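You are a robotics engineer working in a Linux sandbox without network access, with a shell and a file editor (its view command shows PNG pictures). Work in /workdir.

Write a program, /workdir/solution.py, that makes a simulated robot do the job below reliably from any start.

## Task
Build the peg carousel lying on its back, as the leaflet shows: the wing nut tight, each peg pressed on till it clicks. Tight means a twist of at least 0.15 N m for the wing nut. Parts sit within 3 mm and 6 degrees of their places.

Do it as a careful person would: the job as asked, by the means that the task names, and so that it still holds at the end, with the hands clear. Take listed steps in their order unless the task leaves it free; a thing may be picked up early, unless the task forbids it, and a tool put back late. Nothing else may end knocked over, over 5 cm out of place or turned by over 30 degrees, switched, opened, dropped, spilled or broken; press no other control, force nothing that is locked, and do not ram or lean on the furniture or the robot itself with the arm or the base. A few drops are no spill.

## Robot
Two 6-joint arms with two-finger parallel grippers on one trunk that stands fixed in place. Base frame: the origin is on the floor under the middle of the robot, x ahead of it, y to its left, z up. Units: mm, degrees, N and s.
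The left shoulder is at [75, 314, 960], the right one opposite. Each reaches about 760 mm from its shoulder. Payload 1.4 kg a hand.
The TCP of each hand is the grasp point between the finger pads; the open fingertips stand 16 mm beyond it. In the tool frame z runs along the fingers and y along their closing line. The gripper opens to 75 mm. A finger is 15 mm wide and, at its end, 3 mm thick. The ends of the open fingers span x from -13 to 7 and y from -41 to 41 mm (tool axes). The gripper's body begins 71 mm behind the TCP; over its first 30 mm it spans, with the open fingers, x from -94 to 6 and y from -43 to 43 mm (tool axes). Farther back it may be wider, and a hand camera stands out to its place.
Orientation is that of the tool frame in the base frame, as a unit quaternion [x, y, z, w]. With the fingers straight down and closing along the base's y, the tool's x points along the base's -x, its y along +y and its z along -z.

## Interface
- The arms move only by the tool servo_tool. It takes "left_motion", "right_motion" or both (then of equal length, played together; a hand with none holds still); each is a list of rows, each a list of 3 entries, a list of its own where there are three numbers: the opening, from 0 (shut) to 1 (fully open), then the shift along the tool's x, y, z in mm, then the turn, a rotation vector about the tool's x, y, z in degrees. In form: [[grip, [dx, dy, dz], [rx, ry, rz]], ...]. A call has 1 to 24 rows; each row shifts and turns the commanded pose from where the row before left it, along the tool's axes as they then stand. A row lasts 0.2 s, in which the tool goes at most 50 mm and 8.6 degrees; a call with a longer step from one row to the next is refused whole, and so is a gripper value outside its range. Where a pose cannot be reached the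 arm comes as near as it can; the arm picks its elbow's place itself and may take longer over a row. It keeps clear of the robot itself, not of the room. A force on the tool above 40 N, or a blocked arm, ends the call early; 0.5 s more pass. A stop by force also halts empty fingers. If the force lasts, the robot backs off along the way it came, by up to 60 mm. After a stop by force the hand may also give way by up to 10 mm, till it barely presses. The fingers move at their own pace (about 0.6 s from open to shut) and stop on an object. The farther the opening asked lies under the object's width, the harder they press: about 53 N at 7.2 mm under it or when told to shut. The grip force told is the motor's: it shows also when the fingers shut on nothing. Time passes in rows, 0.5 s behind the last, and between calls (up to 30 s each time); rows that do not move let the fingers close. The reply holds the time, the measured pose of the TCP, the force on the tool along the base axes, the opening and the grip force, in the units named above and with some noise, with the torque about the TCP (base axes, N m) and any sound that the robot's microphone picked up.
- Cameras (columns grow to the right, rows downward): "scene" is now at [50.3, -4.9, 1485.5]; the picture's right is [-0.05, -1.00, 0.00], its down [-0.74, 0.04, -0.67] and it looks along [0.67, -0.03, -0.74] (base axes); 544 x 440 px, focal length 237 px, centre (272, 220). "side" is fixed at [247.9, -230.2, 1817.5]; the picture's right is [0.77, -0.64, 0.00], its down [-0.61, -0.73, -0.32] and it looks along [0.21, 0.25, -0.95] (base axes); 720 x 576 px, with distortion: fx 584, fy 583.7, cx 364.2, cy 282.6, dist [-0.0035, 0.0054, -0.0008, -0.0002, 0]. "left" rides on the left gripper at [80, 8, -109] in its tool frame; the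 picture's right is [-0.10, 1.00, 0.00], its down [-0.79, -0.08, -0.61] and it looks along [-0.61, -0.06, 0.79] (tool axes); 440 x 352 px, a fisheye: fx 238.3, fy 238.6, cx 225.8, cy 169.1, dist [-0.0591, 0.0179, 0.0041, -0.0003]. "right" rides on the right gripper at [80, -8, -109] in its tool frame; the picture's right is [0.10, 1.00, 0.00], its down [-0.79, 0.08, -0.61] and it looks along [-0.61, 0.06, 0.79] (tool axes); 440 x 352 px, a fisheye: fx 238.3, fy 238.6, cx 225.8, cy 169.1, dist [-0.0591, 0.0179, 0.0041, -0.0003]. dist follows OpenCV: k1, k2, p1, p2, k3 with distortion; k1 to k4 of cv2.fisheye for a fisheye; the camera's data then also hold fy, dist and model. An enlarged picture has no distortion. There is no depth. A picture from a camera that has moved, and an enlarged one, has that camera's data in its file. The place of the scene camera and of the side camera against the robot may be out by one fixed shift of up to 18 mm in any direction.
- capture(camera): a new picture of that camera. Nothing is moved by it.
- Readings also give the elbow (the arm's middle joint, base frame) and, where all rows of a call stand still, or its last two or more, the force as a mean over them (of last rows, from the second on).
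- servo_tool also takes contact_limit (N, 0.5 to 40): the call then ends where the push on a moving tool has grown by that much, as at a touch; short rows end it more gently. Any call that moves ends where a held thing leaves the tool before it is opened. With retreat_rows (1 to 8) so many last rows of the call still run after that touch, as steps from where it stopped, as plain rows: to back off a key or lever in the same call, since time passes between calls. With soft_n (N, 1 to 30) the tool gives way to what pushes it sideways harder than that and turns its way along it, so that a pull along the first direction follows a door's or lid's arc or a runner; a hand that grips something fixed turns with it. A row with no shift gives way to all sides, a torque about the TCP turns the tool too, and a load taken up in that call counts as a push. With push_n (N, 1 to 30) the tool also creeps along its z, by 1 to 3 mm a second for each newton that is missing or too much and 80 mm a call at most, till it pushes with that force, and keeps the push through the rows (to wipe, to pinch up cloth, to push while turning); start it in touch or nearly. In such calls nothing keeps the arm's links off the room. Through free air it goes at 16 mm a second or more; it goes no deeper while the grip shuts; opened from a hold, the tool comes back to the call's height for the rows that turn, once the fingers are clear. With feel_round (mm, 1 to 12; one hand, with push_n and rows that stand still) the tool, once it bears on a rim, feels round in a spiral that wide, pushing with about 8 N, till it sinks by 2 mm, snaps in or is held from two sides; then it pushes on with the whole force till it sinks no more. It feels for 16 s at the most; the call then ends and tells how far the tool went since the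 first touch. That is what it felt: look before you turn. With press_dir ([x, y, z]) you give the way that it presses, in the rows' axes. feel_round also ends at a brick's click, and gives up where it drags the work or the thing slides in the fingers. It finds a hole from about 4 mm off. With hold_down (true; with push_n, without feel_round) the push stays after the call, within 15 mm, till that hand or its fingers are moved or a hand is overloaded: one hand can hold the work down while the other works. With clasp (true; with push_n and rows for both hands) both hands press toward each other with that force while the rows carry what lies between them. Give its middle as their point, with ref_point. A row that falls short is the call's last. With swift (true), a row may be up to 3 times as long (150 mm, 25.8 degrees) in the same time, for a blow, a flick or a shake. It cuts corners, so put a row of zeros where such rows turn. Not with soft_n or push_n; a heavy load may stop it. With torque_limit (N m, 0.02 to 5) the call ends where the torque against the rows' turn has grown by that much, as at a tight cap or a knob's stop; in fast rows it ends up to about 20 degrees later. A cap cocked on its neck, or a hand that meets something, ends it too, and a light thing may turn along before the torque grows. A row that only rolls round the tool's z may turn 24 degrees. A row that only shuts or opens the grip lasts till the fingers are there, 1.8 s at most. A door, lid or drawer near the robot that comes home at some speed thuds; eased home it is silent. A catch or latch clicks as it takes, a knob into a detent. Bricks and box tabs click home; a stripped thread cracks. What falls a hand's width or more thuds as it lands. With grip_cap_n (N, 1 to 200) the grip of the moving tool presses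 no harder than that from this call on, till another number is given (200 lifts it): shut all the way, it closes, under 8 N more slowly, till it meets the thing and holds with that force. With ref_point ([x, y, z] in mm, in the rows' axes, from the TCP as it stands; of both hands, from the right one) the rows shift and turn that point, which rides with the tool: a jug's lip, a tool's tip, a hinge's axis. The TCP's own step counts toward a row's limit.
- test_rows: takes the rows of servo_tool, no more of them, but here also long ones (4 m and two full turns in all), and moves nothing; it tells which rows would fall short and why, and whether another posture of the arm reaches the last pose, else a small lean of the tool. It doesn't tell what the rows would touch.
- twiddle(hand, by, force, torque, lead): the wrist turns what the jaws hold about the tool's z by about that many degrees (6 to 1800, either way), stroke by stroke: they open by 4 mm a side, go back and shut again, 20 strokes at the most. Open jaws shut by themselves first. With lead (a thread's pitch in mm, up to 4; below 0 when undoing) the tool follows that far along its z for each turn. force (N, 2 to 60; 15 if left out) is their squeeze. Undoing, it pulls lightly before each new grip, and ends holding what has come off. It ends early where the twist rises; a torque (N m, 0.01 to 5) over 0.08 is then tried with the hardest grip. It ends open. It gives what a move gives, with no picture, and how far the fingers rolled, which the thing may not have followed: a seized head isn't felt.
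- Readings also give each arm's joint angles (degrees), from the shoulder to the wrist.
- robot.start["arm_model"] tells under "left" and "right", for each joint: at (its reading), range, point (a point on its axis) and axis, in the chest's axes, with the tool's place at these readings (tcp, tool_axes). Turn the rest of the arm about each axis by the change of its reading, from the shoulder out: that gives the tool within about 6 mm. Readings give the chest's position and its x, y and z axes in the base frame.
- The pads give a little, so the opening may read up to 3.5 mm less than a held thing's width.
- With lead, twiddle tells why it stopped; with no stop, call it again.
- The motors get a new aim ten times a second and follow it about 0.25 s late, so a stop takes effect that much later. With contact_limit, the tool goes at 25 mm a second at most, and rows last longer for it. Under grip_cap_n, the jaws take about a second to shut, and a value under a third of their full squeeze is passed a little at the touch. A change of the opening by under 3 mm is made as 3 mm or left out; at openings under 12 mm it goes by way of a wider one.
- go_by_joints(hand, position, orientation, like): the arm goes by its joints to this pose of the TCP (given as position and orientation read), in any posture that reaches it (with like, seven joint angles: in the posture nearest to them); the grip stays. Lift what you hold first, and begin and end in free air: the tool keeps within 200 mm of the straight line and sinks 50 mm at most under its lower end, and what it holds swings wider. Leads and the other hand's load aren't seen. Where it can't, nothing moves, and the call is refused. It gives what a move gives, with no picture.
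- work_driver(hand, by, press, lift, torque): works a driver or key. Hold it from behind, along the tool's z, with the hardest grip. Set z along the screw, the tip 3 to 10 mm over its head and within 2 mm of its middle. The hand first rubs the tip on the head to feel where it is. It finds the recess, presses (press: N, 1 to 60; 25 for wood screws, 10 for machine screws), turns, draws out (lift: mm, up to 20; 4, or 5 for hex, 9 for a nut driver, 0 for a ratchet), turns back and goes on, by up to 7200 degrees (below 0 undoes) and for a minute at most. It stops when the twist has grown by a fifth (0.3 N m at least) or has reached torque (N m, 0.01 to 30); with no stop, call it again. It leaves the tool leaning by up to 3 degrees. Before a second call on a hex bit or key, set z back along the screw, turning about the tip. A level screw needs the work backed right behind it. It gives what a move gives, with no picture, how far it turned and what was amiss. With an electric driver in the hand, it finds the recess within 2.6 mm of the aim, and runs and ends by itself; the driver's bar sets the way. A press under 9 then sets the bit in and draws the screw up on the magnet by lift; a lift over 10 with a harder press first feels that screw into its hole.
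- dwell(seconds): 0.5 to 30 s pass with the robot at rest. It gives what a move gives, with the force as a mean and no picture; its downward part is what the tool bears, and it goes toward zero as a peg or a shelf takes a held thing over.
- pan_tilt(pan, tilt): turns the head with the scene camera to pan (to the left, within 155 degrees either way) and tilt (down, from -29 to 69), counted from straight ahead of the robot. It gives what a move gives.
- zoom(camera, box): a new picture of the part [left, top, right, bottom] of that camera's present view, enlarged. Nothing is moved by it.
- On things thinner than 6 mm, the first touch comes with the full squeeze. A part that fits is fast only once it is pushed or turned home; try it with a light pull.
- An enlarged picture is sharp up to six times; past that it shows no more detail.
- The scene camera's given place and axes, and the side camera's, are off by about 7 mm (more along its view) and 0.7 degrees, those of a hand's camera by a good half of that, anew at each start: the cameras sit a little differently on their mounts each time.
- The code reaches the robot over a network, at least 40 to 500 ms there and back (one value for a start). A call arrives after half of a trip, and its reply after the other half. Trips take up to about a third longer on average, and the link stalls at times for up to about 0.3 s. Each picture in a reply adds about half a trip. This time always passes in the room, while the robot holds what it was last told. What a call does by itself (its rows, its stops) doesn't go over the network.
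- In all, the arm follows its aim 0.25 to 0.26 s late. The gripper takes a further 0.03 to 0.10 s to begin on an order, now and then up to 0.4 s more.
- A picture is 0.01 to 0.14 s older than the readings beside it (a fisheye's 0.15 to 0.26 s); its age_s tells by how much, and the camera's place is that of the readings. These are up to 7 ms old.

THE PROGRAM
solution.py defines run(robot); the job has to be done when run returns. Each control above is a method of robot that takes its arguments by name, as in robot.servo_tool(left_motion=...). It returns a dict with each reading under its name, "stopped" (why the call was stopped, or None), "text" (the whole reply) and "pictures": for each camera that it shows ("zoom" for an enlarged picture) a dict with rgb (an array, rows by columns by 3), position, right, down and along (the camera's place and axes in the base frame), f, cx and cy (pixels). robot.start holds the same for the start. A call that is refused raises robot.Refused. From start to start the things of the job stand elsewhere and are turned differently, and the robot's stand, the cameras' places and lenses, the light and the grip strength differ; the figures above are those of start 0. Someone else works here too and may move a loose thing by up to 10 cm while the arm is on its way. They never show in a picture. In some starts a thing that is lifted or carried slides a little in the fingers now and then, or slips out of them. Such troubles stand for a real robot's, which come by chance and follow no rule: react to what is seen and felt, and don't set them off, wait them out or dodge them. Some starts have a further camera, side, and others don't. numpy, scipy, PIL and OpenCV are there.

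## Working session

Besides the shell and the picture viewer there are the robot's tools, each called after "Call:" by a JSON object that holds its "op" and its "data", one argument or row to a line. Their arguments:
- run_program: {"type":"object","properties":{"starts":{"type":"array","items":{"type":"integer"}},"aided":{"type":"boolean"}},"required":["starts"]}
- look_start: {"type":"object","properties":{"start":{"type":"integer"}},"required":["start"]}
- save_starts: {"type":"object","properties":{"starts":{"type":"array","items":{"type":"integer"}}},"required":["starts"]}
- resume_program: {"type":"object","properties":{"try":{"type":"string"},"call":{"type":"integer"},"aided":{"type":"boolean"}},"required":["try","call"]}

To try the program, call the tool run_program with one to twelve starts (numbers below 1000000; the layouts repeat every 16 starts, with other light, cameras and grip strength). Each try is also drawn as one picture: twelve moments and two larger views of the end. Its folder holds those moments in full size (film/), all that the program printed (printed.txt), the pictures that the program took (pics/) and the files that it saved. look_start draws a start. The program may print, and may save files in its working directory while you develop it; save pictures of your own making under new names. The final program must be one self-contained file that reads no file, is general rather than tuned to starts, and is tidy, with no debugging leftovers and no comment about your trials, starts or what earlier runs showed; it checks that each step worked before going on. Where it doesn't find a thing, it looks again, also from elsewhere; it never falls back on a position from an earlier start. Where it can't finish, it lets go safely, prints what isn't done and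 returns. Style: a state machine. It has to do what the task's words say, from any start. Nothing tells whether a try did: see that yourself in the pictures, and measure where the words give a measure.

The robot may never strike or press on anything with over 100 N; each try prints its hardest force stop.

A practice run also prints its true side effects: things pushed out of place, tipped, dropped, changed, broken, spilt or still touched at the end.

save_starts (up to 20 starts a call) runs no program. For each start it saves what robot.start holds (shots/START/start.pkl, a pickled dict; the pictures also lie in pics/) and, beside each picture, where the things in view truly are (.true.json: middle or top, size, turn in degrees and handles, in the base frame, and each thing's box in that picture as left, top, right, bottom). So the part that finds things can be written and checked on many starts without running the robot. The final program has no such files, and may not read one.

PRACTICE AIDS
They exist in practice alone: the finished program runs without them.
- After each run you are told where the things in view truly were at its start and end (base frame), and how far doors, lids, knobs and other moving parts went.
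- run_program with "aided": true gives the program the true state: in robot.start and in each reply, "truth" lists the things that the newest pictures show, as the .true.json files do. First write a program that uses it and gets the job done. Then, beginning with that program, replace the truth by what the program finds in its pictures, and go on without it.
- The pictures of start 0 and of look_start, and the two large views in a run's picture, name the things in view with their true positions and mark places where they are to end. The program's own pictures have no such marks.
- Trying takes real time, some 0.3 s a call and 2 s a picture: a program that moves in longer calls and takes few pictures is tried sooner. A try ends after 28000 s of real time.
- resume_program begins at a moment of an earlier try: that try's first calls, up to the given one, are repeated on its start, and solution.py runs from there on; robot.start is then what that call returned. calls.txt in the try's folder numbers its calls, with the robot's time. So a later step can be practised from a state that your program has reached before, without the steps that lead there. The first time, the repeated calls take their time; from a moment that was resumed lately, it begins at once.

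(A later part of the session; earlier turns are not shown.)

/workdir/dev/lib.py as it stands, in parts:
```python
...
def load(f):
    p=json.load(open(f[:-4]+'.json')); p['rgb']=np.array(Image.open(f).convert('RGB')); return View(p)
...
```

```bash
cd /workdir && sed -n 261,520p src/j_job.py
```

```text
            table.correct((table.hub - before)[:3, 3])
        if table.nut.done and not self.part:
            self.sight_nut(NUTS.sways)
        self.located = hand
        return self.task if apart(before, table.hub) < 25 else self.plan

    def shift_hub(self):
        """Puts the hub where there is room, turned so that the next seats can be reached."""
        table, hand = self.table, self.hand
        self.shifts += 1
        if self.shifts > MOST_SHIFTS:
            raise Trouble("the hub will not stay within reach")
        kind, site = table.handle()[0], self.site()[0]
        grasp, turn = choose_shift(self.hands[self.step.kind.side], [hand], table, site)[1:]
        target = flat(*site, yaw_of(table.hub) + turn)
        trace("shift", hand.side, table.hub[:2, 3], yaw_of(table.hub), "to", target[:2, 3], yaw_of(target), "grasp", rotvec(grasp @ pose(turn=tool_turn(0).T)))  # dbg
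        hand.opening = kind.opening
        hand.move(hand.route(backed_off(table.hub @ table.handle()[1] @ grasp, 32), self.height))
        hand.reset_aim()
        self.sight_hub(18)
        if kind is WINGS:
            self.sight_nut((-8, 0, 8))
        self.close_in(kind, table.hub @ table.handle()[1] @ grasp)
        grasp = inv(table.hub) @ hand.tool
        if table.riders():
            way = hub_way(table.hub, site, turn + 3.0 * np.sign(turn) * (kind is HUBS), 20) + [target]
            hand.move(hand.line(*(shifted(hub, -1.0 * UP) @ grasp for hub in way)), pace=0.45)
        else:
            hand.move(hand.route(shifted(target, 12 * UP) @ grasp, hand.tool[2, 3] + 45), pace=0.5)
            hand.move(hand.line(shifted(target, -5 * UP) @ grasp), pace=0.08)
        table.hub = upright(hand.tool @ inv(grasp), TABLE_Z)
        self.let_go(kind.opening, 45)
        self.sight_hub(16, (-12, -6, 0, 6, 12))
        trace("hub off target", (inv(target) @ table.hub)[:2, 3], yaw_of(inv(target) @ table.hub))  # dbg
        return self.plan

    def fetch(self):
        """Takes a part for the step in hand."""
        table, hand, kind = self.table, self.hand, self.step.kind
        seats = kind.variants(table.hub @ self.step.seat)

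        def best_grasp(part):
            return choose_grasp(hand, kind, part.T, seats, obstacles(table.strewn(part) + table.built()),
                                obstacles(table.strewn(part) + [b for b in table.built() if b[0] is PEG]), self.failed)

        parts = [part for part in table.loose if part.kind is kind]
        part = min(parts, key=lambda part: best_grasp(part)[0] + apart(part.T, table.hub) / 200, default=None)
        if part is None or best_grasp(part)[1] is None:
            raise Trouble(f"no {kind.name} is to be had")
        hand.opening = kind.opening
        hand.move(hand.route(backed_off(part.T @ best_grasp(part)[1], 60), self.height))
        hand.reset_aim()
        seen = self.sight(kind.shape, part.T, 25, turns=(-5, 0, 5))
        table.correct((seen - part.T)[:3, 3])
        part.T = seen
        cost, grasp, held = best_grasp(part)
        trace("grasp", kind.name, part.T[:2, 3], cost, grasp is not None and rotvec(grasp @ pose(turn=tool_turn(0).T)))  # dbg
        if grasp is None:
            raise Trouble(f"the {kind.name} is out of reach")
        self.failed.append(grasp)
        hand.move(hand.line(backed_off(part.T @ grasp, 50), backed_off(part.T @ grasp, 28)), pace=0.5)
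        hand.steer(backed_off(part.T @ grasp, 28), 5.0)
        part.T = self.sight(kind.shape, part.T, 4, table.strewn(part))
        self.close_in(kind, part.T @ grasp)
        table.loose.remove(part)
        self.part, self.held = part, held @ pose(((inv(hand.tool @ held) @ part.T)[:3, 3] * (1, 0, 1)))
        self.task = self.carry
        return self.locate if kind is PEGS else self.carry

    def carry(self):
        """Brings the part over its seat, high enough to see what is under it."""
        table, hand, kind = self.table, self.hand, self.step.kind
        seat, points = table.hub @ self.step.seat, obstacles(table.strewn())
        self.turn = min(kind.variants(pose()), key=lambda turn: seat_strain(hand, kind, seat @ turn @ inv(self.held), points))
        self.arm_height = TABLE_Z - 1
        hand.move(hand.route(shifted(seat @ self.turn, (kind.entry + kind.lookout) * UP) @ inv(self.held), self.height))
        return self.look_down

    def look_down(self):
        """From well above the seat, finds how the part lies in the fingers and where it has to go."""
        self.hand.reset_aim()
        self.measure(first=True)
        return self.align

    def align(self):
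        """Hovers so that lowering the shoulder alone will put the part on its pin or stud."""
        hand, kind = self.hand, self.step.kind
        for attempt in range(6):
            entry = self.seat @ pose((0, 0, kind.entry - 1))
            joints = hand.chain.inverse(entry @ inv(self.held))
            lever = np.linalg.norm((entry[:3, 3] - hand.chain.base)[:2]) - SHOULDER_OUT
            hover = hand.chain.forward(joints - SHOULDER * np.degrees((HOVER + 1) / lever))
            if row_share(hand.tool, hover) > 0.2:
                hand.move(hand.line(shifted(hover, 3 * UP)), pace=0.15)
            hand.steer(hover, 0.6 * kind.tolerance, apply(self.held, (0, 0, 0)))
            self.measure()
            off = self.landing(kind.entry - 1)[1]
            trace("landing", off[:2, 3], rotvec(off))  # dbg
            lined_up = np.linalg.norm(off[:2, 3]) < kind.tolerance * (1 + 0.15 * attempt)
            if lined_up and np.abs(rotvec(off)).max() < 2.5 and self.offset[2, 3] > kind.entry + 1.5:
                return self.insert
        raise Trouble(f"the {kind.name} will not line up")

    def insert(self):
        """Lowers the part onto its pin or stud, and looks whether it has gone down."""
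        hand, kind = self.hand, self.step.kind
        hand.clicked = False
        lowered = hand.joints + SHOULDER * (self.landing(kind.entry - 4)[0] + FRICTION_BAND[1] + 0.3)
        hand.send(list(np.linspace(hand.joints, lowered, 4)[1:]) + [lowered] * 2)
        trace("entered", self.offset[:3, 3], hand.force)  # dbg
        for push in (2, 6):
            if self.offset[2, 3] < kind.entry - 2 or kind is PEGS:
                hand.move(hand.line(shifted(hand.tool, (kind.rest - push - self.offset[2, 3]) * UP)), pace=0.05)
            self.measure(down=True)
            self.touch = self.offset[2, 3]
            if kind is PEGS or not kind.rest + 3.5 < self.touch < kind.entry - 3:
                break
        trace("force", hand.force)  # dbg
        if kind is PEGS:
            return self.press if self.touch < kind.entry + 1 else self.lift_off
        return self.release if self.touch < kind.rest + 3.5 else self.lift_off

    def lift_off(self):
        """Lifts a part that has not gone home, to line it up again."""
        hand, kind = self.hand, self.step.kind
        if kind is PEGS:
            self.feel_arm(self.touch - kind.entry)
        hand.move(hand.line(shifted(hand.tool, (kind.entry + kind.lookout - self.offset[2, 3]) * UP)), 0.15)
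        self.step.tries += 1
        if self.step.tries % 4 == 0:
            raise Trouble(f"the {kind.name} will not go down")
        return self.look_down

    def press(self):
        """Presses the peg harder and harder till it clicks."""
        hand = self.hand
        joints = hand.joints
        for force in PEG_PRESSES:
            aim = joints + hand.give(joints, self.held[:3, 3], -force * UP)
            if np.linalg.norm((hand.nominal.forward(aim) - hand.read)[:3, 3]) > MOST_LEAD:
                break
            hand.send([aim] * 3)
            trace("press", force, hand.force, self.offset[:3, 3])  # dbg
            if hand.clicked:
                return self.release
        hand.send([joints] * 3)
        self.measure(down=True)
        home = self.offset[2, 3] < self.touch - 6 and np.linalg.norm(self.offset[:2, 3]) < 3
        return self.release if home else self.lift_off

    def release(self):
        """Lets go, and checks that the part has stayed on its seat."""
        table, hand, step = self.table, self.hand, self.step
        place = self.seat if step.carrier else hand.tool @ self.held
        self.let_go(step.kind.width + 16, 22)
        table.hub = upright(table.hub, TABLE_Z)
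        if step is table.nut:
            step.place = inv(table.hub) @ upright(place, place[2, 3])
        view = hand.look(step.kind.shape.around(place, 8))
        fit = find_shape(view, step.kind.shape, place, 8, table.built(), slack=(4, 4, 4, 3, 3, 6))
        show(view, [(step.kind.shape, fit.T)], f"released {fit.share:.2f}", table.built())  # dbg
        trace("released", fit.share, fit.count, (inv(place) @ fit.T)[:3, 3], rotvec(inv(place) @ fit.T))  # dbg
        step.done = fit.good(0.5, 25) or step.kind is PEGS
        if not fit.good(0.5, 25):
            raise Trouble(f"the {step.kind.name} is not to be seen on its seat")
        self.troubles, self.shifts, self.failed = 0, 0, []
        return self.plan

    def reach_nut(self):
        """Brings the open fingers over the nut."""
        table, hand = self.table, self.hand
        nut = table.hub @ table.nut.place
        grasp, end = self.stroke = choose_stroke([hand], nut[:3, 3])[1:]
        trace("stroke", hand.side, rotvec(grasp @ pose(turn=tool_turn(90).T)), end)  # dbg
        hand.opening = FULL_OPENING
        hand.move(hand.route(flat(*nut[:3, 3] + 30 * UP, end + 90) @ grasp, nut[2, 3] + 70))
        self.sight_hub(16)
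        self.home = self.sight_nut(range(-90, 90, 10))[:3, 3]
        return self.screw

    def screw(self):
        """One stroke on the wing nut, pressing down so that the table holds the carousel against the twist.

        The carousel creeps meanwhile, so each stroke also leans toward where it stood at first."""
        table, hand, (grasp, end) = self.table, self.hand, self.stroke
        self.strokes += 1
        if self.strokes > MOST_STROKES:
            raise Trouble("the wing nut does not get tight")
        nut = table.hub @ table.nut.place
        start = end + 10 + (yaw_of(nut) - end - 10) % 180
        now = end + 90 + wrap(yaw_of(hand.tool @ inv(grasp)) - end - 90)
        over = nut[:3, 3] + OVER_WINGS * UP
        hand.move(hand.line(*(flat(*over, yaw) @ grasp for yaw in np.linspace(now, start, 12))), pace=0.85)
        hand.reset_aim()
        nut = self.sight_nut((-8, 0, 8))
        start += wrap(yaw_of(nut) - start, 180)
        hand.move(hand.line(*(flat(*nut[:3, 3] + z * UP, start) @ grasp for z in (OVER_WINGS - 4, 1))), pace=0.15)
        self.take(WINGS, flat(*nut[:3, 3], start) @ grasp)
        axis = (hand.tool @ inv(grasp))[:3, 3]
        homeward = np.clip(self.home - axis, -8, 8) * (1, 1, 0) / 180
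        trace("homeward", homeward * 180)  # dbg
        load = (inv(grasp)[:3, 3], -SCREW_PRESS * UP)
        hand.move([hand.joints] * 3, load=load)
        yaws = np.linspace(start, end, int((start - end) / 36) + 2)
        for first, last in zip(yaws, yaws[1:]):
            way = [flat(*axis + (start - yaw) * homeward, yaw) @ grasp for yaw in np.linspace(first, last, 6)[1:]]
            hand.move([hand.chain.inverse(T) for T in way], 0.85, load)
            self.twists.append(hand.twist)
            table.tight = hand.twist - np.median(self.twists) > TIGHT_TWIST
            if table.tight:
                break
        trace("twists", np.array(self.twists[-len(yaws) + 1:]) * 100, "force", hand.force, "z", nut[2, 3])  # dbg
        table.nut.place = flat(*table.nut.place[:3, 3], yaw_of(inv(table.hub) @ hand.tool @ inv(grasp)))
        self.let_go(FULL_OPENING, OVER_WINGS + 3)
        return self.survey if table.tight else self.screw

    def put_back(self):
        """Sets the held part down where it came from; a peg goes beside the pin that it stood on."""
        table, hand, part = self.table, self.hand, self.part
        places = [shifted(part.T, 20 * (part.kind is PEGS) * heading(yaw)) for yaw in ALL_ROUND]
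        place = min(places, key=lambda T: tray_gap(table.trays, T[:3, 3]))
        hand.move(hand.route(shifted(place, 12 * UP) @ inv(self.held), self.height))
        hand.steer(shifted(place, 12 * UP) @ inv(self.held), 1.0, self.held[:3, 3])
        hand.move(hand.line(shifted(place, -3 * UP) @ inv(self.held)), pace=0.05)
        self.let_go(part.kind.opening)
        return self.survey if self.troubles < MOST_TROUBLES else self.leave

    def recover(self):
        """After a trouble: keeps a part that is still held for one more look round, else frees the hand."""
        hand = self.hand
        hand.relax()
        if self.part and hand.width > self.part.kind.width - 5:
            if self.part.kind is PEGS and hand.clicked:
                return self.release
            return self.survey if self.troubles == 1 else self.put_back
        trace("TRUTH", [(t["name"], t["centre"], t["yaw"], t["tilt"]) for _, _, t in true_poses()])  # dbg
        if not hand.opening:
            self.let_go(hand.width + 16)
        return self.survey if self.troubles < MOST_TROUBLES else self.leave

    def inspect(self):
        """With the hands clear, looks whether every part is in its place."""
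        following = self.survey()
        return following if self.table.pending() else None

    def leave(self):
        for hand in self.hands.values():
            hand.park(905.0)


def run(robot):
    Job(robot).run()
```

```bash
cd /workdir && cat tools/lg.sh && W=200 tools/lg.sh 037_start76 128 200
```

```text
#!/bin/bash
# lg.sh RUN from to
grep -v "  steer" /workdir/runs/$1*/log.txt | sed 's/zero.*//' | awk -v a=${2:-0} -v b=${3:-99999} '{n=substr($1,2)+0} n>=a && n<=b' | cut -c1-${W:-170}
[133] held 0.85 110 [-0.  0. -0.] [-0.1  0.   0.4]
[134] hub fit 0.72 820
[134] measure off [ 2.   2.5 17.2] [1.  0.1 0.5] base 740.02 [-0.1  1. ] TRUE [ 2.3  2.5 16. ] tilt 1 
[134] landing [-0.4  0.7] [0.5 0.8 0.5]
[134] STATE insert
[135] entered [ 1.3  1.5 14. ] [-2.1  3.   4.2]
[136] held 0.86 105 [ 0.1 -0.  -0.1] [-0. -0. -0.]
[137] hub fit 0.73 825
[137] measure off [ 1.5  1.9 14.8] [0.8 0.3 0.5] base 739.23 [-0.   0.9] TRUE [ 1.2  1.5 14. ] tilt 1 
[137] force [-2.1  3.   4.2]
[137] STATE lift_off
[138] STATE look_down
[139] reset [ 0.1  0.1 -0.1  0.1  0.1  0.1] 205.40
[140] held 0.83 111 [ 0.  0. -0.] [-0.  -0.1 -0. ]
[142] hub fit 0.72 846
[142] measure off [-0.4  0.4 28. ] [0.3 0.8 0.5] base 740.15 [0.  0.8] TRUE [-0.6  0.5 27. ] tilt 2 
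[142] STATE align
[146] held 0.86 105 [ 0. -0. -0.] [-0. -0. -0.]
[147] hub fit 0.72 838
[147] measure off [ 1.8 -0.4 13.8] [ 0.2 -0.4 -0.1] base 740.54 [-0.1  1. ] TRUE [ 1.2 -0.6 13. ] tilt 0 
[147] landing [ 0.7 -1.2] [-0.  -0.1 -0.1]
[155] held 0.86 103 [-0.  0.  0.] [-0.1 -0.  -0. ]
[156] hub fit 0.72 819
[156] measure off [ 2.1  1.4 15.5] [ 0.6 -0.9 -0. ] base 740.23 [-0.1  0.8] TRUE [ 2.2  0.5 16. ] tilt 1 
[156] landing [0.3 0.1] [ 0.2 -0.5 -0. ]
[156] STATE insert
[157] entered [ 1.1 -0.6 11.7] [-4.1  5.5  3.7]
[158] held 0.86 101 [-0.   0.1  0. ] [-0.  -0.1  0. ]
[159] hub fit 0.73 835
[159] measure off [ 1.   0.6 13.1] [ 0.4 -0.8 -0. ] base 738.90 [0.  0.8] TRUE [ 0.2 -0.5 13. ] tilt 0 
[159] force [-4.1  5.5  3.7]
[159] STATE lift_off
[160] STATE look_down
[161] reset [-0.   0.2 -0.3  0.2  0.   0.1] 226.80
[162] held 0.84 110 [ 0.  -0.  -0.1] [-0.1  0.  -0. ]
[164] hub fit 0.72 864
[164] measure off [-1.8 -1.5 28.7] [-0.3 -0.1 -0. ] base 740.13 [0.  0.6] TRUE [-1.7 -2.5 28. ] tilt 1 
[164] STATE align
[175] held 0.89 101 [ 0.   0.1 -0.1] [-0.2 -0.4 -0.1]
[176] hub fit 0.71 821
[176] measure off [ 1.9  1.5 14.4] [-0.1 -0.9 -0.2] base 740.10 [-0.1  0.7] TRUE [ 1.2  1.4 14. ] tilt 0 
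[176] landing [0.5 0.5] [-0.3 -0.5 -0.2]
[176] STATE insert
[177] entered [ 0.5  0.7 11.8] [-4.3  5.2  3.4]
[178] held 0.89 98 [ 0.1 -0.  -0.2] [ 0.  -0.1 -0. ]
[179] hub fit 0.73 832
[179] measure off [ 1.3  1.  12.9] [-0.2 -0.8 -0.2] base 738.81 [0.1 0.6] TRUE [ 1.1  1.4 13. ] tilt 0 
[179] force [-4.3  5.2  3.4]
[179] STATE lift_off
[180] STATE look_down
[181] reset [ 0.  -0.   0.2 -0.1  0.   0. ] 247.80
[182] held 0.84 107 [-0.   0.   0.1] [-0.  0. -0.]
[184] hub fit 0.71 861
[184] measure off [-1.2 -0.9 27.9] [-0.7 -0.1 -0.2] base 740.28 [-0.   0.6] TRUE [-1.7 -0.6 27. ] tilt 1 
[184] STATE align
[197] held 0.90 105 [ 0.1  0.  -0.1] [-0.  -0.1 -0.3]
[198] hub fit 0.72 816
[198] measure off [ 2.8  1.9 16.6] [ 0.3 -0.8 -0.6] base 740.16 [0.  0.5] TRUE [ 2.1  1.4 17. ] tilt 0 
[198] landing [0.7 0.3] [-0.1 -0.2 -0.6]
[198] STATE insert
[199] entered [ 1.8  0.5 12.3] [-0.6  1.6  4. ]
[200] held 0.88 99 [ 0.  0. -0.] [-0.  -0.1  0.2]
```

```bash
cd /workdir && cat tools/calls.py && python tools/calls.py 037_start76 130 180; grep -n "entered" runs/037_start76/log.txt | head -40
```

```text
import pickle,sys,glob,numpy as np
np.set_printoptions(precision=2,suppress=True,linewidth=200,sign=' ',floatmode='fixed')
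C=pickle.load(open(glob.glob(f'/workdir/runs/{sys.argv[1]}*/calls.pkl')[0],'rb')); lo,hi=int(sys.argv[2]),int(sys.argv[3]); prev={}
for n,side,j,a,F,M,w,z in C:
    if lo<=n<=hi and side in prev: print(n,side[0],'ask',a-prev[side],'off',j-a,'F',F.round(1).tolist())
    prev[side]=j
130 l ask [ 0.38 -0.25 -0.00  0.00  0.91  0.00] off [-0.17  0.38 -0.26  0.13 -0.07  0.04] F [4.9, -5.3, 0.5]
131 l ask [ 0.00 -0.00  0.00  0.22 -0.46  0.00] off [-0.14 -0.05 -0.38  0.34  0.24  0.05] F [-1.9, 1.6, 0.3]
132 l ask [ 0.00 -0.00  0.00 -0.00 -0.60  0.00] off [-0.04 -0.01  0.01 -0.02 -0.00 -0.06] F [0.1, -0.6, 0.1]
135 l ask [ 0.00  2.75  0.00 -0.00 -0.00  0.00] off [-0.06 -2.31 -0.10  0.01 -0.07 -0.04] F [-2.1, 3.0, 4.2]
138 l ask [ 0.00 -1.33 -2.41  3.74 -0.00  0.00] off [ 0.01  0.77  0.15 -0.33 -0.03 -0.03] F [2.1, -3.3, -1.3]
143 l ask [ 0.23 -0.41  2.81 -3.34  0.98  0.59] off [-0.03  0.60  0.38  0.37 -0.28 -0.10] F [1.9, -3.7, -0.2]
144 l ask [ 0.00 -0.39  0.00 -0.86  0.00  0.00] off [ 0.07 -0.06  0.42 -0.05  0.11  0.08] F [3.5, -5.4, 1.3]
145 l ask [ 0.00 -0.00  0.00 -0.35  0.28  0.00] off [-0.05 -0.14  0.31 -0.21 -0.10 -0.02] F [3.1, -4.9, 0.4]
148 l ask [ 0.00  0.00 -0.31  0.00  0.00 -0.00] off [-0.10  0.16  0.05  0.21  0.00 -0.01] F [2.1, -4.1, 0.1]
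149 l ask [ 0.24 -0.30 -0.00  0.00  0.00  0.00] off [-0.14 -0.59  1.31 -0.40 -0.11 -0.05] F [3.2, -5.3, 0.8]
150 l ask [-0.00 -0.00  0.00 -0.71 -0.37 -0.00] off [-0.09 -0.17  0.95 -0.53  0.29 -0.04] F [-0.4, -0.3, 1.0]
151 l ask [ 0.24  0.77 -2.31  1.62  0.00 -0.00] off [-0.00 -0.62  1.52 -0.63  0.20  0.08] F [-4.0, 4.2, -0.2]
152 l ask [ 0.00  0.00  0.00 -0.57 -0.09 -0.00] off [-0.03 -0.02 -0.01  0.29 -0.19 -0.03] F [1.1, -2.4, 0.2]
153 l ask [ 0.00  0.00  0.00 -0.29  0.09  0.00] off [ 0.03 -0.01  0.02  0.29 -0.08  0.03] F [0.7, -3.0, -0.3]
154 l ask [ 0.00 -0.00  0.00 -0.29  0.18  0.00] off [-0.03 -0.10  0.18 -0.16  0.00  0.00] F [1.5, -1.2, 0.0]
157 l ask [ 0.00  2.55 -0.00  0.00  0.00 -0.00] off [-0.09 -2.22  0.27 -0.15  0.05  0.02] F [-4.1, 5.5, 3.7]
160 l ask [ 0.00 -1.59 -2.33  3.92  0.00 -0.00] off [ 0.06  0.80 -0.06  0.07 -0.01 -0.13] F [-0.8, 0.8, -1.8]
165 l ask [-0.13  1.29 -0.31 -1.67 -0.25  0.07] off [-0.01 -0.26  0.08  0.30  0.17  0.08] F [-1.8, 1.7, 0.2]
166 l ask [ 0.00  0.47 -0.00 -0.79  0.00  0.00] off [ 0.07  0.29  0.18  0.18  0.06 -0.00] F [0.6, 0.0, -0.6]
167 l ask [-0.00 -0.29 -0.00  0.00  0.00  0.00] off [ 0.01  0.28  0.01  0.01 -0.01 -0.07] F [5.3, -6.9, 1.2]
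168 l ask [ 0.00 -0.28 -0.00  0.00  0.00  0.00] off [ 0.00  0.20  0.19 -0.11  0.00  0.00] F [-1.5, 2.1, -0.6]
169 l ask [ 0.00 -0.20  0.00 -0.00  0.00 -0.00] off [ 0.02  0.18 -0.12  0.03 -0.01  0.01] F [2.6, -4.1, 0.5]
170 l ask [ 0.00 -0.00  0.00 -0.14  0.00  0.00] off [-0.07 -0.15  0.41 -0.25 -0.02  0.01] F [-5.2, 6.1, -1.0]
171 l ask [ 0.00 -0.00 -0.48  0.00  0.00  0.00] off [-0.02  0.06 -1.04  0.17  0.04 -0.03] F [3.8, -3.2, 0.5]
172 l ask [ 0.00  0.00  1.04  0.00  0.00  0.00] off [ 0.00  0.14 -0.20  0.18 -0.06  0.01] F [3.8, -4.9, 0.6]
173 l ask [-0.00  0.00  0.00  0.09 -0.15 -0.00] off [ 0.03 -0.03  0.04  0.38  0.10 -0.01] F [0.7, -0.4, 0.5]
174 l ask [ 0.00  0.00  0.00 -0.41  0.00 -0.00] off [ 0.01 -0.07  0.25 -0.24  0.06  0.06] F [-0.6, 0.1, -0.3]
177 l ask [-0.00  2.40 -0.00  0.00  0.00 -0.00] off [ 0.04 -2.17  0.17 -0.05  0.05 -0.02] F [-4.3, 5.2, 3.4]
180 l ask [-0.00 -1.52 -2.47  3.99  0.00 -0.00] off [-0.08  0.93 -0.18 -0.04 -0.02  0.05] F [2.6, -2.9, -0.4]
67:[68] entered [-1.   4.1  4. ] [-2.4  1.8  1.1]
108:[102] entered [-4.   0.5  2.2] [-4.2  4.7  1.7]
149:[135] entered [ 1.3  1.5 14. ] [-2.1  3.   4.2]
181:[157] entered [ 1.1 -0.6 11.7] [-4.1  5.5  3.7]
208:[177] entered [ 0.5  0.7 11.8] [-4.3  5.2  3.4]
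237:[199] entered [ 1.8  0.5 12.3] [-0.6  1.6  4. ]
278:[234] entered [ 1.6 -0.  12.6] [-4.5  5.2  3.5]
304:[253] entered [ 0.9 -0.6 11.7] [-4.2  5.5  3. ]
331:[273] entered [-0.   0.5 12.6] [-4.9  6.6  3.8]
351:[286] entered [ 0.7  1.7 12.7] [-2.9  3.4  4.1]
411:[338] entered [ 0.9  0.6 13.5] [-4.   4.8  4.3]
433:[353] entered [ 1.8  0.5 12.5] [-2.4  3.6  4.1]
461:[371] entered [ 0.8  1.1 13. ] [-1.4  1.9  4.2]
487:[387] entered [ 1.6  0.3 12.1] [-2.8  3.1  3.5]
540:[435] entered [ 1.7  0.7 13.1] [-2.6  2.8  3.9]
607:[492] entered [ 0.6 -0.8 12.3] [-1.9  2.2  3.6]
627:[505] entered [ 0.7  0.8 11.3] [-3.1  3.3  3.7]
665:[530] entered [ 0.6  1.4 11.7] [-1.3  1.9  4.2]
```

```bash
cd /workdir && cat > /tmp/ins.py <<'E'
import pickle,glob,re,numpy as np
np.set_printoptions(precision=1,suppress=True,linewidth=200,sign=' ',floatmode='fixed')
for d in sorted(glob.glob('/workdir/runs/037_*')):
    C={c[0]:c for c in pickle.load(open(d+'/calls.pkl','rb'))}
    L=open(d+'/log.txt').read().split('\n'); k=0
    for i,l in enumerate(L):
        m=re.match(r'\[(\d+)\] entered \[(.*?)\]',l)
        if m:
            n=int(m.group(1)); c=C[n]
            if c[1]!='left': continue
            k+=1
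            if k>7: continue
            nxt=[x for x in L[i:i+14] if 'STATE' in x][0].split()[-1]
            print(d[-2:],n,c[2],'off %.2f'%(c[2]-c[3])[1],'z',m.group(2).split()[-1],nxt) if (nxt!='release' or c[2][2]<45) else None
E
python /tmp/ins.py
```

```text
64 98 [-21.1  68.8  33.2  82.0   0.5 -53.3] off -1.46 z 6. release
64 139 [-20.9  70.1  29.6  84.0   0.3 -52.9] off -1.99 z 8.3 release
64 171 [-30.8  68.9  32.4  71.6  -1.6  -2.3] off -1.08 z 2.9 release
64 203 [-38.3  63.0  43.9  71.3   4.9  50.4] off -1.20 z 4.5 release
67 94 [-31.8  64.3  40.1  67.9  -8.2 -42.9] off -1.44 z 7.3 release
67 128 [-38.2  69.3  30.0  70.5   1.7   9.8] off -1.42 z 6.6 release
67 164 [-47.3  66.1  38.4  77.2  -0.2  61.5] off -0.89 z 2.5 release
67 210 [-41.9  63.0  42.3  65.3  10.4  43.4] off -1.60 z 7.4 release
68 83 [-42.3  76.2  18.5  85.5 -33.0 -82.4] off -1.93 z 6.5 release
68 131 [-40.6  64.8  42.4  53.7 -13.0 -28.3] off -1.02 z 2.7 release
68 192 [-42.5  69.1  33.8  70.7 -32.0 -70.0] off -0.80 z 2.1 release
68 247 [-40.9  68.6  34.4  55.3  -4.1 -10.9] off -1.00 z 3.7 release
68 295 [-42.5  69.7  30.8  64.2  21.3  44.5] off -1.70 z 7.7 release
68 344 [-48.7  72.4  23.8  91.8   9.3 103.0] off -1.16 z 6.2 release
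70 68 [-33.9  69.1  31.7  78.6   1.7 -93.8] off -1.38 z 5.1 release
70 102 [-44.2  65.8  38.3  53.7 -18.8 -41.6] off -1.76 z 8.5 release
70 164 [-46.4  70.6  28.0  68.3 -31.1 -69.3] off -2.28 z 10.8 lift_off
70 187 [-46.1  72.1  24.5  70.9 -30.5 -68.9] off -2.07 z 11.4 lift_off
70 200 [-46.2  71.9  25.9  69.8 -30.8 -69.1] off -2.06 z 8.3 release
70 252 [-45.4  71.7  27.6  53.6  -4.1 -10.0] off -1.14 z 2.7 release
70 317 [-45.8  68.7  33.2  56.4  24.4  46.0] off -1.91 z 7.7 release
71 68 [-46.0  68.0  33.6  80.0   1.2 -86.1] off -1.76 z 8.6 release
71 111 [-55.5  68.1  33.7  61.2 -10.8 -33.2] off -0.92 z 2.2 release
71 157 [-58.5  67.0  35.8  57.5   9.3  18.9] off -1.36 z 5.4 release
71 187 [-64.1  69.3  29.0  79.6  12.2  74.2] off -1.62 z 6.4 release
71 241 [-60.7  65.4  37.2  65.4  14.3  43.2] off -1.88 z 8.3 lift_off
71 260 [-60.7  65.3  37.8  64.6  14.6  43.1] off -1.66 z 6.9 release
73 65 [ -37.1   77.1   16.5   88.7    1.3 -103.7] off -0.16 z 0.5 release
73 166 [-45.3  70.9  29.8  57.0  26.2  45.4] off -1.42 z 6. release
73 231 [-56.1  68.4  32.0  79.6   0.8 102.5] off -1.45 z 6. release
73 318 [-45.3  72.2  26.3  62.5  29.7  52.8] off -1.48 z 5.8 release
73 350 [-56.6  65.1  38.5  75.7   0.8 107.8] off -1.51 z 5.6 release
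75 72 [-38.5  70.8  27.0  75.5 -16.1 -69.7] off -1.82 z 7.1 release
75 114 [-42.3  69.3  30.3  59.5  -5.0 -15.1] off -1.63 z 8. release
75 155 [-45.3  68.1  33.7  62.3  15.5  39.9] off -1.16 z 3.6 release
75 247 [-46.6  68.5  33.0  63.5  16.1  42.2] off -1.18 z 2.6 release
76 68 [-35.8  66.1  38.1  74.8   1.7 -68.6] off -1.26 z 4. release
76 102 [-45.4  65.2  39.2  60.1  -3.5 -18.0] off -1.01 z 2.2 release
76 135 [-51.9  67.0  32.6  69.3   7.0  34.3] off -2.31 z 14. lift_off
76 157 [-51.7  65.5  35.9  66.9   7.9  34.8] off -2.22 z 11.7 lift_off
76 177 [-51.7  66.6  33.7  68.6   7.9  34.8] off -2.17 z 11.8 lift_off
76 199 [-52.0  66.9  32.8  69.1   7.4  34.7] off -2.18 z 12.3 lift_off
76 234 [-52.2  66.4  33.8  68.8   7.2  35.9] off -2.42 z 12.6 lift_off
79 76 [-49.8  69.2  33.2  74.1 -31.0 -77.5] off -1.27 z 4.9 release
79 112 [-47.9  70.6  29.6  60.2  -4.6 -16.4] off -1.46 z 6.1 release
79 143 [-49.8  67.8  34.1  61.4  19.0  37.0] off -2.00 z 8.8 release
79 170 [-59.8  66.2  36.7  79.6   2.5  91.3] off -1.69 z 7.6 release
79 239 [-49.6  67.0  34.9  62.2  19.2  40.1] off -2.31 z 10.2 lift_off
79 253 [-49.7  68.2  33.3  63.0  19.2  40.1] off -1.29 z 7.2 release
79 285 [-59.2  68.3  33.3  83.4   2.9  93.3] off -1.33 z 4.4 release
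```

```bash
cd /workdir && W=170 tools/lg.sh 037_start71 420 900 | grep -v "reset\|STATE screw\|grasp error\|width" | head -120
```

```text
[420] homeward [1.4 5.9 0. ]
[426] twists [ 6. 11.  5.  7. 12.] force [ 1.8 -0.2 20.8] z 773.44
[433] sight 0.79 201 raw [-1.1 -1.8 -0.5] now [-1.1 -1.8] 0.34 
[436] homeward [2.1 7.8 0. ]
[443] twists [ 4.  6.  8.  6. 12.  7.] force [ 1.5 -0.4 21.5] z 772.89
[450] sight 0.81 201 raw [-3.7 -3.7 -0.7] now [-3.7 -3.7] 0.71 
[453] homeward [6.6 8.  0. ]
[460] twists [ 8.  5.  7.  6.  9. -5.] force [-1.1 -3.2 21.8] z 772.18
[469] TROUBLE a part is not where it was seen before
[469] STATE recover
[470] TRUTH [('carousel hub', [294.0, -74.0, 761.0], 8.0, 0), ('carousel arm', [275.0, -175.0, 754.0], -109.0, 0), ('carousel arm', [368.0, -103.0, 754.0], 5.0, 0), ('car
[470] STATE survey
[478] hub 1.58 0.82 298 [ 0.4  2.8 -0.6] [ 1.6 -0.5 -1.8]
[479] seated [(1, 0.84), (1, 0.92), (1, 0.89), (1, 0.87), (1, 0.91), (1, 0.7), (1, 0.7), (1, 0.79), (0, 0.2), (0, 0.13), (0, 0.05), (0, 0.05), (0, 0.11), (0, 0.17)]
[479] spot 2 [0.86, 0.88, 0.89, 0.89, 0.91, 0.94]
[479] spot 3 []
[479] spot 1 []
[479] spot 4 []
[479] STATE plan
[479] STATE locate
[484] sight 0.75 352 raw [-3.6  1.9  0.6] now [-3.7  1.6] -3.29 
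[485] sight 0.77 201 raw [0.  0.2 0.1] now [0.  0.2] 44.81 
[485] STATE reach_nut
[485] stroke right [15. -0.  0.] 220
[487] sight 0.62 330 raw [-1.5  0.1  0.7] now [-0.8 -0.4] 0.26 
[488] sight 0.88 208 raw [ 0.7  0.1 -0.2] now [0.7 0.1] -0.27 
[491] sight 0.88 201 raw [ 0.  -0.1 -0.7] now [ 0.  -0.1] 0.03 
[494] homeward [0.3 0.4 0. ]
[498] twists [8. 7. 9.] force [-1.2 -3.6 21.1] z 771.40
[506] TROUBLE a part is not where it was seen before
[506] STATE recover
[507] TRUTH [('carousel hub', [257.0, -69.0, 761.0], 14.0, 0), ('carousel arm', [250.0, -172.0, 754.0], -103.0, 0), ('carousel arm', [334.0, -89.0, 754.0], 12.0, 0), ('ca
[507] STATE survey
[515] hub 1.58 0.86 326 [1.6 1.9 0.5] [ 0.5 -0.2 -0.5]
[516] seated [(1, 0.79), (1, 0.88), (1, 0.88), (1, 0.89), (1, 0.89), (1, 0.48), (1, 0.74), (1, 0.8), (0, 0.11), (0, 0.13), (0, 0.07), (0, 0.07), (0, 0.15), (0, 0.05)]
[516] spot 2 [0.86, 0.87, 0.9, 0.9, 0.91, 0.94]
[516] spot 3 []
[516] spot 1 []
[516] spot 4 []
[516] STATE plan
[516] STATE locate
[521] sight 0.69 390 raw [ 0.4 -1.3  0.8] now [ 0.4 -1.4] -2.65 
[522] sight 0.81 217 raw [0.2 0.3 0.5] now [0.2 0.3] 66.03 
[522] STATE reach_nut
[522] stroke right [15. -0.  0.] 230
[524] sight 0.62 353 raw [-1.7 -0.2  0.2] now [-1.  -0.7] 0.11 
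[525] sight 0.86 213 raw [0.5 0.1 0.1] now [0.5 0.1] -0.30 
[528] sight 0.73 201 raw [-2.2 -1.4 -0.2] now [-2.2 -1.4] 0.36 
[532] homeward [2.4 1.3 0. ]
[537] twists [ 6.  6.  9. -4.] force [-0.4  0.7 18.5] z 771.82
[543] TROUBLE it found no way there; nothing moved
[543] STATE recover
[544] TRUTH [('carousel hub', [226.0, -58.0, 761.0], 9.0, 0), ('carousel arm', [210.0, -160.0, 754.0], -107.0, 0), ('carousel arm', [301.0, -84.0, 754.0], 8.0, 0), ('caro
[544] STATE survey
[552] hub 1.57 0.86 300 [2.5 1.6 1.3] [ 1.4 -0.4 -0.5]
[553] seated [(1, 0.45), (1, 0.88), (1, 0.88), (1, 0.89), (1, 0.84), (1, 0.21), (1, 0.75), (1, 0.85), (0, 0.09), (0, 0.21), (0, 0.06), (0, 0.07), (0, 0.14), (0, 0.06)]
[553] spot 2 [0.85, 0.88, 0.91, 0.92, 0.93, 0.97]
[553] spot 3 []
[553] spot 1 []
[553] spot 4 [0.76, 0.79, 0.99, 0.99]
[553] STATE plan
[553] STATE locate
[558] sight 0.68 424 raw [ 0.7 -0.6  1. ] now [ 0.8 -1. ] -2.36 
[559] sight 0.80 200 raw [ 0.3  0.2 -0.2] now [0.3 0.2] 48.86 
[559] STATE reach_nut
[559] stroke right [10. -0.  0.] 230
[563] TROUBLE a part is not where it was seen before
[563] STATE recover
[564] TRUTH [('carousel hub', [226.0, -58.0, 761.0], 9.0, 0), ('carousel arm', [210.0, -160.0, 754.0], -107.0, 0), ('carousel arm', [301.0, -84.0, 754.0], 8.0, 0), ('caro
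[564] STATE leave
```

```bash
cd /workdir && W=170 tools/lg.sh 037_start71 330 420 | grep -v "reset\|STATE screw\|grasp error\|width\|held\|hub fit\|landing" | head -60; python tools/calls.py 037_start71 440 540 | cut -c1-140
```

```text
[333] sight 0.96 198 raw [ 3.6 -4.8 -2.3] now [ 3.8 -5.3] -5.71 
[333] grasp wing nut [ 451.2 -476.1] 1.00 [ -7.9  -7.9 -89.8]
[336] sight 0.97 201 raw [ 0.6  0.8 -1.6] now [0.5 0.9] -0.07 
[341] STATE carry
[343] STATE look_down
[347] measure off [-6.5  4.7 37.9] [1.  1.2 0.5] base 740.65 [-0.4 -0.2] TRUE [-6.2  5.9 39.7] tilt 2 
[347] STATE align
[353] measure off [ 3.  -1.7 20.4] [ 0.1 -0.9  0.3] base 740.78 [-0.5 -0.4] TRUE [ 3.7  0.3 22.6] tilt 0 
[353] STATE insert
[354] entered [-0.1  0.6 12.9] [-2.5 -1.8  3.9]
[357] measure off [ 0.  -1.2  6.7] [-0.3 -0.   0.1] base 740.92 [0.2 0.1] TRUE [0.2 0.2 8.6] tilt 1 
[357] force [0.7 1.3 1.5]
[357] STATE release
[361] released 0.81 199 [ 0.2  0.5 -0.1] [-0.5 -0.5  0.1]
[361] STATE plan
[361] STATE reach_nut
[361] stroke right [15. -0.  0.] 220
[363] sight 0.68 332 raw [-3.8  1.5  0.6] now [-2.9  1.1] 0.66 
[364] sight 0.82 195 raw [-0.5  0.3 -0.3] now [-0.5  0.3] 0.07 
[368] sight 0.88 201 raw [ 4.  -1.2 -0.1] now [ 4.  -1.2] 0.03 
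[373] homeward [-4.7  1.4 -0. ]
[375] twists [12.] force [ 0.6 -0.3 21.5] z 774.70
[382] sight 0.79 200 raw [-5.1 -3.1 -0. ] now [-5.1 -3.1] -0.76 
[386] homeward [0.7 3.4 0. ]
[392] twists [ 9.  8.  8. 13. 10.] force [ 2.4  0.5 21. ] z 774.66
[399] sight 0.81 201 raw [-0.4 -1.7 -0.6] now [-0.4 -1.7] 0.29 
[403] homeward [1.4 5.4 0. ]
[410] twists [ 8.  5.  5.  8.  7. 10.] force [ 2.7 -1.1 20.2] z 774.09
[417] sight 0.79 201 raw [ 0.7  0.1 -0.7] now [0.7 0.1] -1.35 
[420] homeward [1.4 5.9 0. ]
440 r ask [  0.40   4.36   3.45   0.71   7.95  30.71] off [ 0.04 -4.63 -2.88 -3.53 -0.37 -0.74] F [-2.1, -0.7, 19.6]
441 r ask [  0.39   5.12   2.03   5.05   7.88  30.45] off [-0.10 -4.13 -3.59 -2.61  0.20 -0.70] F [0.7, 0.5, 21.4]
442 r ask [  0.47   5.44   1.24   7.73   5.57  31.13] off [-0.25 -4.10 -3.51 -1.59  0.52 -0.64] F [2.3, -0.4, 20.1]
443 r ask [  0.50   6.13   0.17   8.87   1.87  31.90] off [-0.36 -4.03 -3.34 -0.06  1.16 -0.70] F [1.5, -0.4, 21.5]
444 r ask [ 0.00  0.00  0.00  0.00  0.00  0.00] off [-0.46 -0.55 -0.07  0.06  0.14 -0.13] F [-0.7, 0.1, 4.7]
445 r ask [ 0.46  0.55  0.07 -0.06 -0.14  0.13] off [-0.36 -0.46 -0.21 -0.02  0.19 -0.06] F [-0.3, 0.2, 2.0]
446 r ask [-0.00 -3.60 -2.08  5.67  0.00  0.00] off [-0.11 -0.11  0.20 -0.26  0.04 -0.03] F [-0.8, 0.2, -1.2]
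447 r ask [ -1.03  -5.73   7.85 -16.72 -18.83 -95.21] off [ 0.24  0.98 -0.26 -0.27  0.60  1.34] F [3.3, 2.8, -1.1]
448 r ask [ -0.39   4.23  -6.44  18.41 -12.69 -87.75] off [-0.02  0.14  0.47 -0.32 -0.14  0.42] F [-0.9, 0.0, -0.8]
451 r ask [-0.15  2.19  2.60 -4.84  0.16 -1.33] off [ 0.08  0.23  0.02  0.49  0.11 -0.13] F [-1.1, 0.5, 0.3]
452 r ask [ 0.00 -0.00  0.00 -0.63 -0.00  0.00] off [ 0.02 -0.01  0.05  0.16  0.02 -0.03] F [-0.4, -0.4, -0.1]
453 r ask [-0.02  0.01 -0.05 -0.16 -0.02  0.03] off [ 0.05 -0.08  0.17 -0.06  0.07  0.12] F [-1.1, -0.6, 0.4]
454 r ask [ 0.00  4.67  3.15 -0.44  0.27 -0.02] off [-0.03 -4.27 -2.82  0.20 -0.40 -0.07] F [0.9, 0.9, 20.2]
455 r ask [ 0.04  2.52  5.71 -7.49  1.57 31.36] off [-0.09 -4.51 -2.74 -1.57 -0.77 -1.07] F [-0.1, 1.0, 18.4]
456 r ask [ 0.36  3.50  4.72 -4.09  5.72 31.68] off [-0.07 -4.70 -2.54 -3.13 -0.90 -1.05] F [-1.4, 0.7, 19.5]
457 r ask [  0.42   4.51   3.15   0.72   8.10  30.80] off [-0.03 -4.77 -2.56 -3.72 -0.39 -0.79] F [-1.1, 0.6, 19.1]
458 r ask [  0.39   5.38   1.58   5.24   7.88  30.39] off [ 0.03 -3.98 -3.48 -2.12 -0.05 -0.53] F [2.0, 0.2, 21.6]
459 r ask [  0.26   5.39   1.01   7.22   5.84  30.84] off [ -0.27  -4.73  -2.39  -3.92  -1.67 -11.43] F [-0.8, -3.8, 22.0]
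460 r ask [ 0.44  6.86 -1.07 11.19  4.12 42.58] off [ -0.43  -6.60   0.70 -10.95  -4.32 -43.81] F [-1.1, -3.2, 21.8]
461 r ask [ 0.00 -0.00  0.00  0.00  0.00  0.00] off [  0.65  -0.41   0.13  -2.52  -9.13 -38.35] F [1.1, -2.3, 5.7]
462 r ask [-0.65  0.41 -0.13  2.52  9.13 38.35] off [  1.30  -0.09  -0.09  -1.58 -12.68 -40.33] F [0.2, -0.7, 3.0]
463 r ask [ 0.00 -3.89 -2.07  5.96  0.00  0.00] off [  0.98   1.91  -1.72   8.97 -11.66 -40.91] F [0.0, 0.5, -0.6]
464 r ask [ -2.41  -4.95   4.86 -12.41  19.88  58.39] off [  0.04   3.47  -2.61   5.34 -16.18 -41.60] F [4.6, 1.0, -1.5]
465 r ask [-0.15 -2.22  1.93 -2.32 20.67 64.19] off [  0.37   2.19  -1.40   0.57 -14.07 -41.40] F [1.8, 2.6, 0.4]
470 r ask [-0.09 -0.02  0.12 -0.09 -0.02 -0.09] off [-0.00  0.01  0.01 -0.02  0.00  0.00] F [0.4, 0.2, 0.1]
471 r ask [-74.31 -15.50 -13.31  37.50   3.02  -2.68] off [ 0.82  1.08  0.73 -1.07 -0.12  0.28] F [0.7, -0.7, -1.0]
472 r ask [-17.94  -0.77  -0.15   4.08  -0.04  -0.17] off [ 0.05 -0.29 -0.43  0.05  0.30 -0.18] F [0.0, -1.7, 0.5]
480 r ask [ 91.16  20.40 -15.61  -7.08   1.31  -3.38] off [-0.41 -0.72  0.54  0.93 -0.60  0.56] F [-5.1, -3.2, -1.1]
481 r ask [ 4.65  0.38 -0.48 -0.66 -0.07 -0.10] off [-0.07  0.50 -0.21  0.26  0.12  0.04] F [-0.8, -0.7, -1.1]
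486 r ask [ -0.01  -9.48  30.98 -37.07   0.04   4.94] off [ 0.16  0.27 -0.10  0.61  0.01 -0.12] F [0.9, 1.3, -0.3]
489 r ask [-0.21  0.75  1.11 -2.66  1.30  6.02] off [ 0.10  0.50  0.25  0.27  0.15 -0.12] F [-0.9, -0.6, -1.3]
492 r ask [-0.12  3.08  1.64 -5.74 -0.16  0.06] off [ 0.05 -0.10  0.26  0.39 -0.00  0.07] F [-0.9, 0.6, -0.8]
493 r ask [-0.00 -0.00  0.00 -0.87 -0.00  0.00] off [-0.12  0.07 -0.13  0.36 -0.15  0.01] F [-0.2, 1.7, 0.8]
494 r ask [ 0.12 -0.07  0.13 -0.36  0.15 -0.01] off [-0.08  0.12 -0.17  0.41 -0.03  0.02] F [-0.8, -0.1, -0.0]
495 r ask [ 0.00  4.64  3.44  2.95 -0.04 -0.01] off [ 0.05 -4.34 -3.19 -3.02 -0.32 -0.10] F [-0.6, -0.3, 17.4]
496 r ask [  0.24   4.82   2.25   5.39   7.00  27.64] off [ 0.17 -4.55 -2.69 -4.04 -1.84 -7.96] F [-0.4, -0.4, 18.8]
497 r ask [  0.01   5.76   0.51   9.28   6.60  36.32] off [ -0.09  -5.29  -1.36  -8.07  -6.14 -34.41] F [-1.8, -2.5, 17.2]
498 r ask [ 0.16  7.08 -1.52 14.80  7.80 63.41] off [ -0.02  -6.43   0.80 -14.82 -10.79 -75.98] F [-1.2, -3.6, 21.1]
499 r ask [ 0.00  0.00  0.00 -0.00 -0.00 -0.00] off [  2.55   0.37  -2.55  11.30 -16.98 -66.51] F [-1.0, -3.8, 3.4]
500 r ask [ -2.55  -0.37   2.55 -11.30  16.98  66.51] off [  2.79   1.27  -2.63  13.60 -19.51 -68.42] F [-1.2, -2.6, 1.7]
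501 r ask [ 0.00 -3.86 -2.11  5.97  0.00 -0.00] off [  0.46   4.53  -2.47  18.84   1.55 -62.57] F [-2.8, -3.5, 1.8]
502 r ask [ -4.34  -6.53   4.84 -26.96   1.51  54.40] off [  4.43   6.44  -4.75  26.99  -1.36 -54.41] F [-4.1, -3.4, -0.8]
503 r ask [ -3.73  -6.95   6.83 -35.08  17.84 130.59] off [  4.86   3.26  -1.80  17.12 -14.02 -55.11] F [1.8, 1.0, 0.5]
507 r ask [-0.11  0.02  0.01 -0.02 -0.12 -0.03] off [-0.01 -0.01  0.02 -0.00  0.00 -0.01] F [0.7, 0.0, -0.1]
508 r ask [-61.09 -14.71 -13.75  26.36   6.45  24.19] off [ 0.52  0.72  1.20 -0.94 -0.34 -1.00] F [0.6, 0.3, -2.1]
509 r ask [-39.56  -1.27  -1.42   2.82   3.37  15.67] off [ 0.36 -0.51 -0.04 -0.22  0.25  0.13] F [0.5, 1.4, 0.4]
517 r ask [95.71 16.02 -9.98 -8.36  1.26  2.76] off [-0.28 -1.07  1.02  0.54 -0.59  0.06] F [-4.0, -3.5, -0.5]
518 r ask [ 4.76  0.50 -0.68 -0.32 -0.08 -0.55] off [ 0.07  0.41  0.09  0.04  0.45  0.58] F [1.2, 0.7, 0.8]
523 r ask [ -0.18  -8.80  29.45 -36.08  -1.56  -5.46] off [ 0.27  0.36 -0.14  0.66 -0.15 -0.11] F [0.4, 0.0, 0.1]
526 r ask [ -0.74   2.02  -0.85   3.65 -10.77 -47.35] off [ 0.15  0.34 -0.09  0.12  0.11  0.41] F [0.8, 0.7, -1.4]
529 r ask [-0.03  2.87  2.60 -5.78 -0.15 -0.65] off [ 0.07  0.13  0.27  0.32  0.09 -0.08] F [-0.4, -0.9, -0.4]
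530 r ask [-0.00  0.00  0.00 -0.81 -0.00 -0.00] off [ 0.09 -0.03  0.03 -0.37  0.08  0.11] F [1.5, 1.0, -0.2]
531 r ask [ 0.00 -0.00  0.00  0.31 -0.00  0.00] off [ 0.07  0.13 -0.14  0.16  0.03 -0.06] F [0.0, 0.2, -0.7]
532 r ask [-0.07 -0.13  0.14 -0.16 -0.03  0.06] off [ 0.04  0.16 -0.17  0.18  0.02 -0.09] F [0.3, -0.4, 0.0]
533 r ask [-0.00  4.21  3.25  1.80  0.19  0.01] off [ 0.13 -3.95 -2.91 -2.07 -0.28  0.01] F [0.4, -0.1, 18.3]
534 r ask [-0.02  2.93  4.79 -2.84  7.29 34.59] off [ 0.15 -4.37 -2.33 -3.85 -0.50 -0.47] F [-1.3, -0.7, 19.2]
535 r ask [  0.17   4.44   2.26   3.73   9.19  34.29] off [ 0.12 -3.67 -3.33 -3.02  0.07 -0.73] F [0.6, 0.9, 20.5]
536 r ask [  0.14   4.82   1.33   7.73   7.19  35.16] off [  0.04  -4.51  -1.98  -5.43  -2.42 -16.01] F [-0.3, -0.2, 17.5]
537 r ask [ 0.06  6.66 -1.38 13.23  5.64 51.55] off [ -0.06  -6.56   1.26 -13.12  -5.52 -51.33] F [-0.4, 0.7, 18.5]
538 r ask [-0.00  0.00  0.00 -0.00  0.00 -0.00] off [  0.99  -0.87   0.41  -1.25 -12.36 -44.48] F [1.5, -0.5, 2.2]
539 r ask [-0.99  0.87 -0.41  1.25 12.36 44.48] off [  1.43  -1.03   0.60   1.10 -16.31 -46.29] F [1.0, -0.7, 0.3]
540 r ask [ 0.00 -4.45 -2.31  6.76  0.00  0.00] off [ -0.00   4.02   0.12   6.49  -9.69 -37.47] F [-0.9, -0.3, -3.2]
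```

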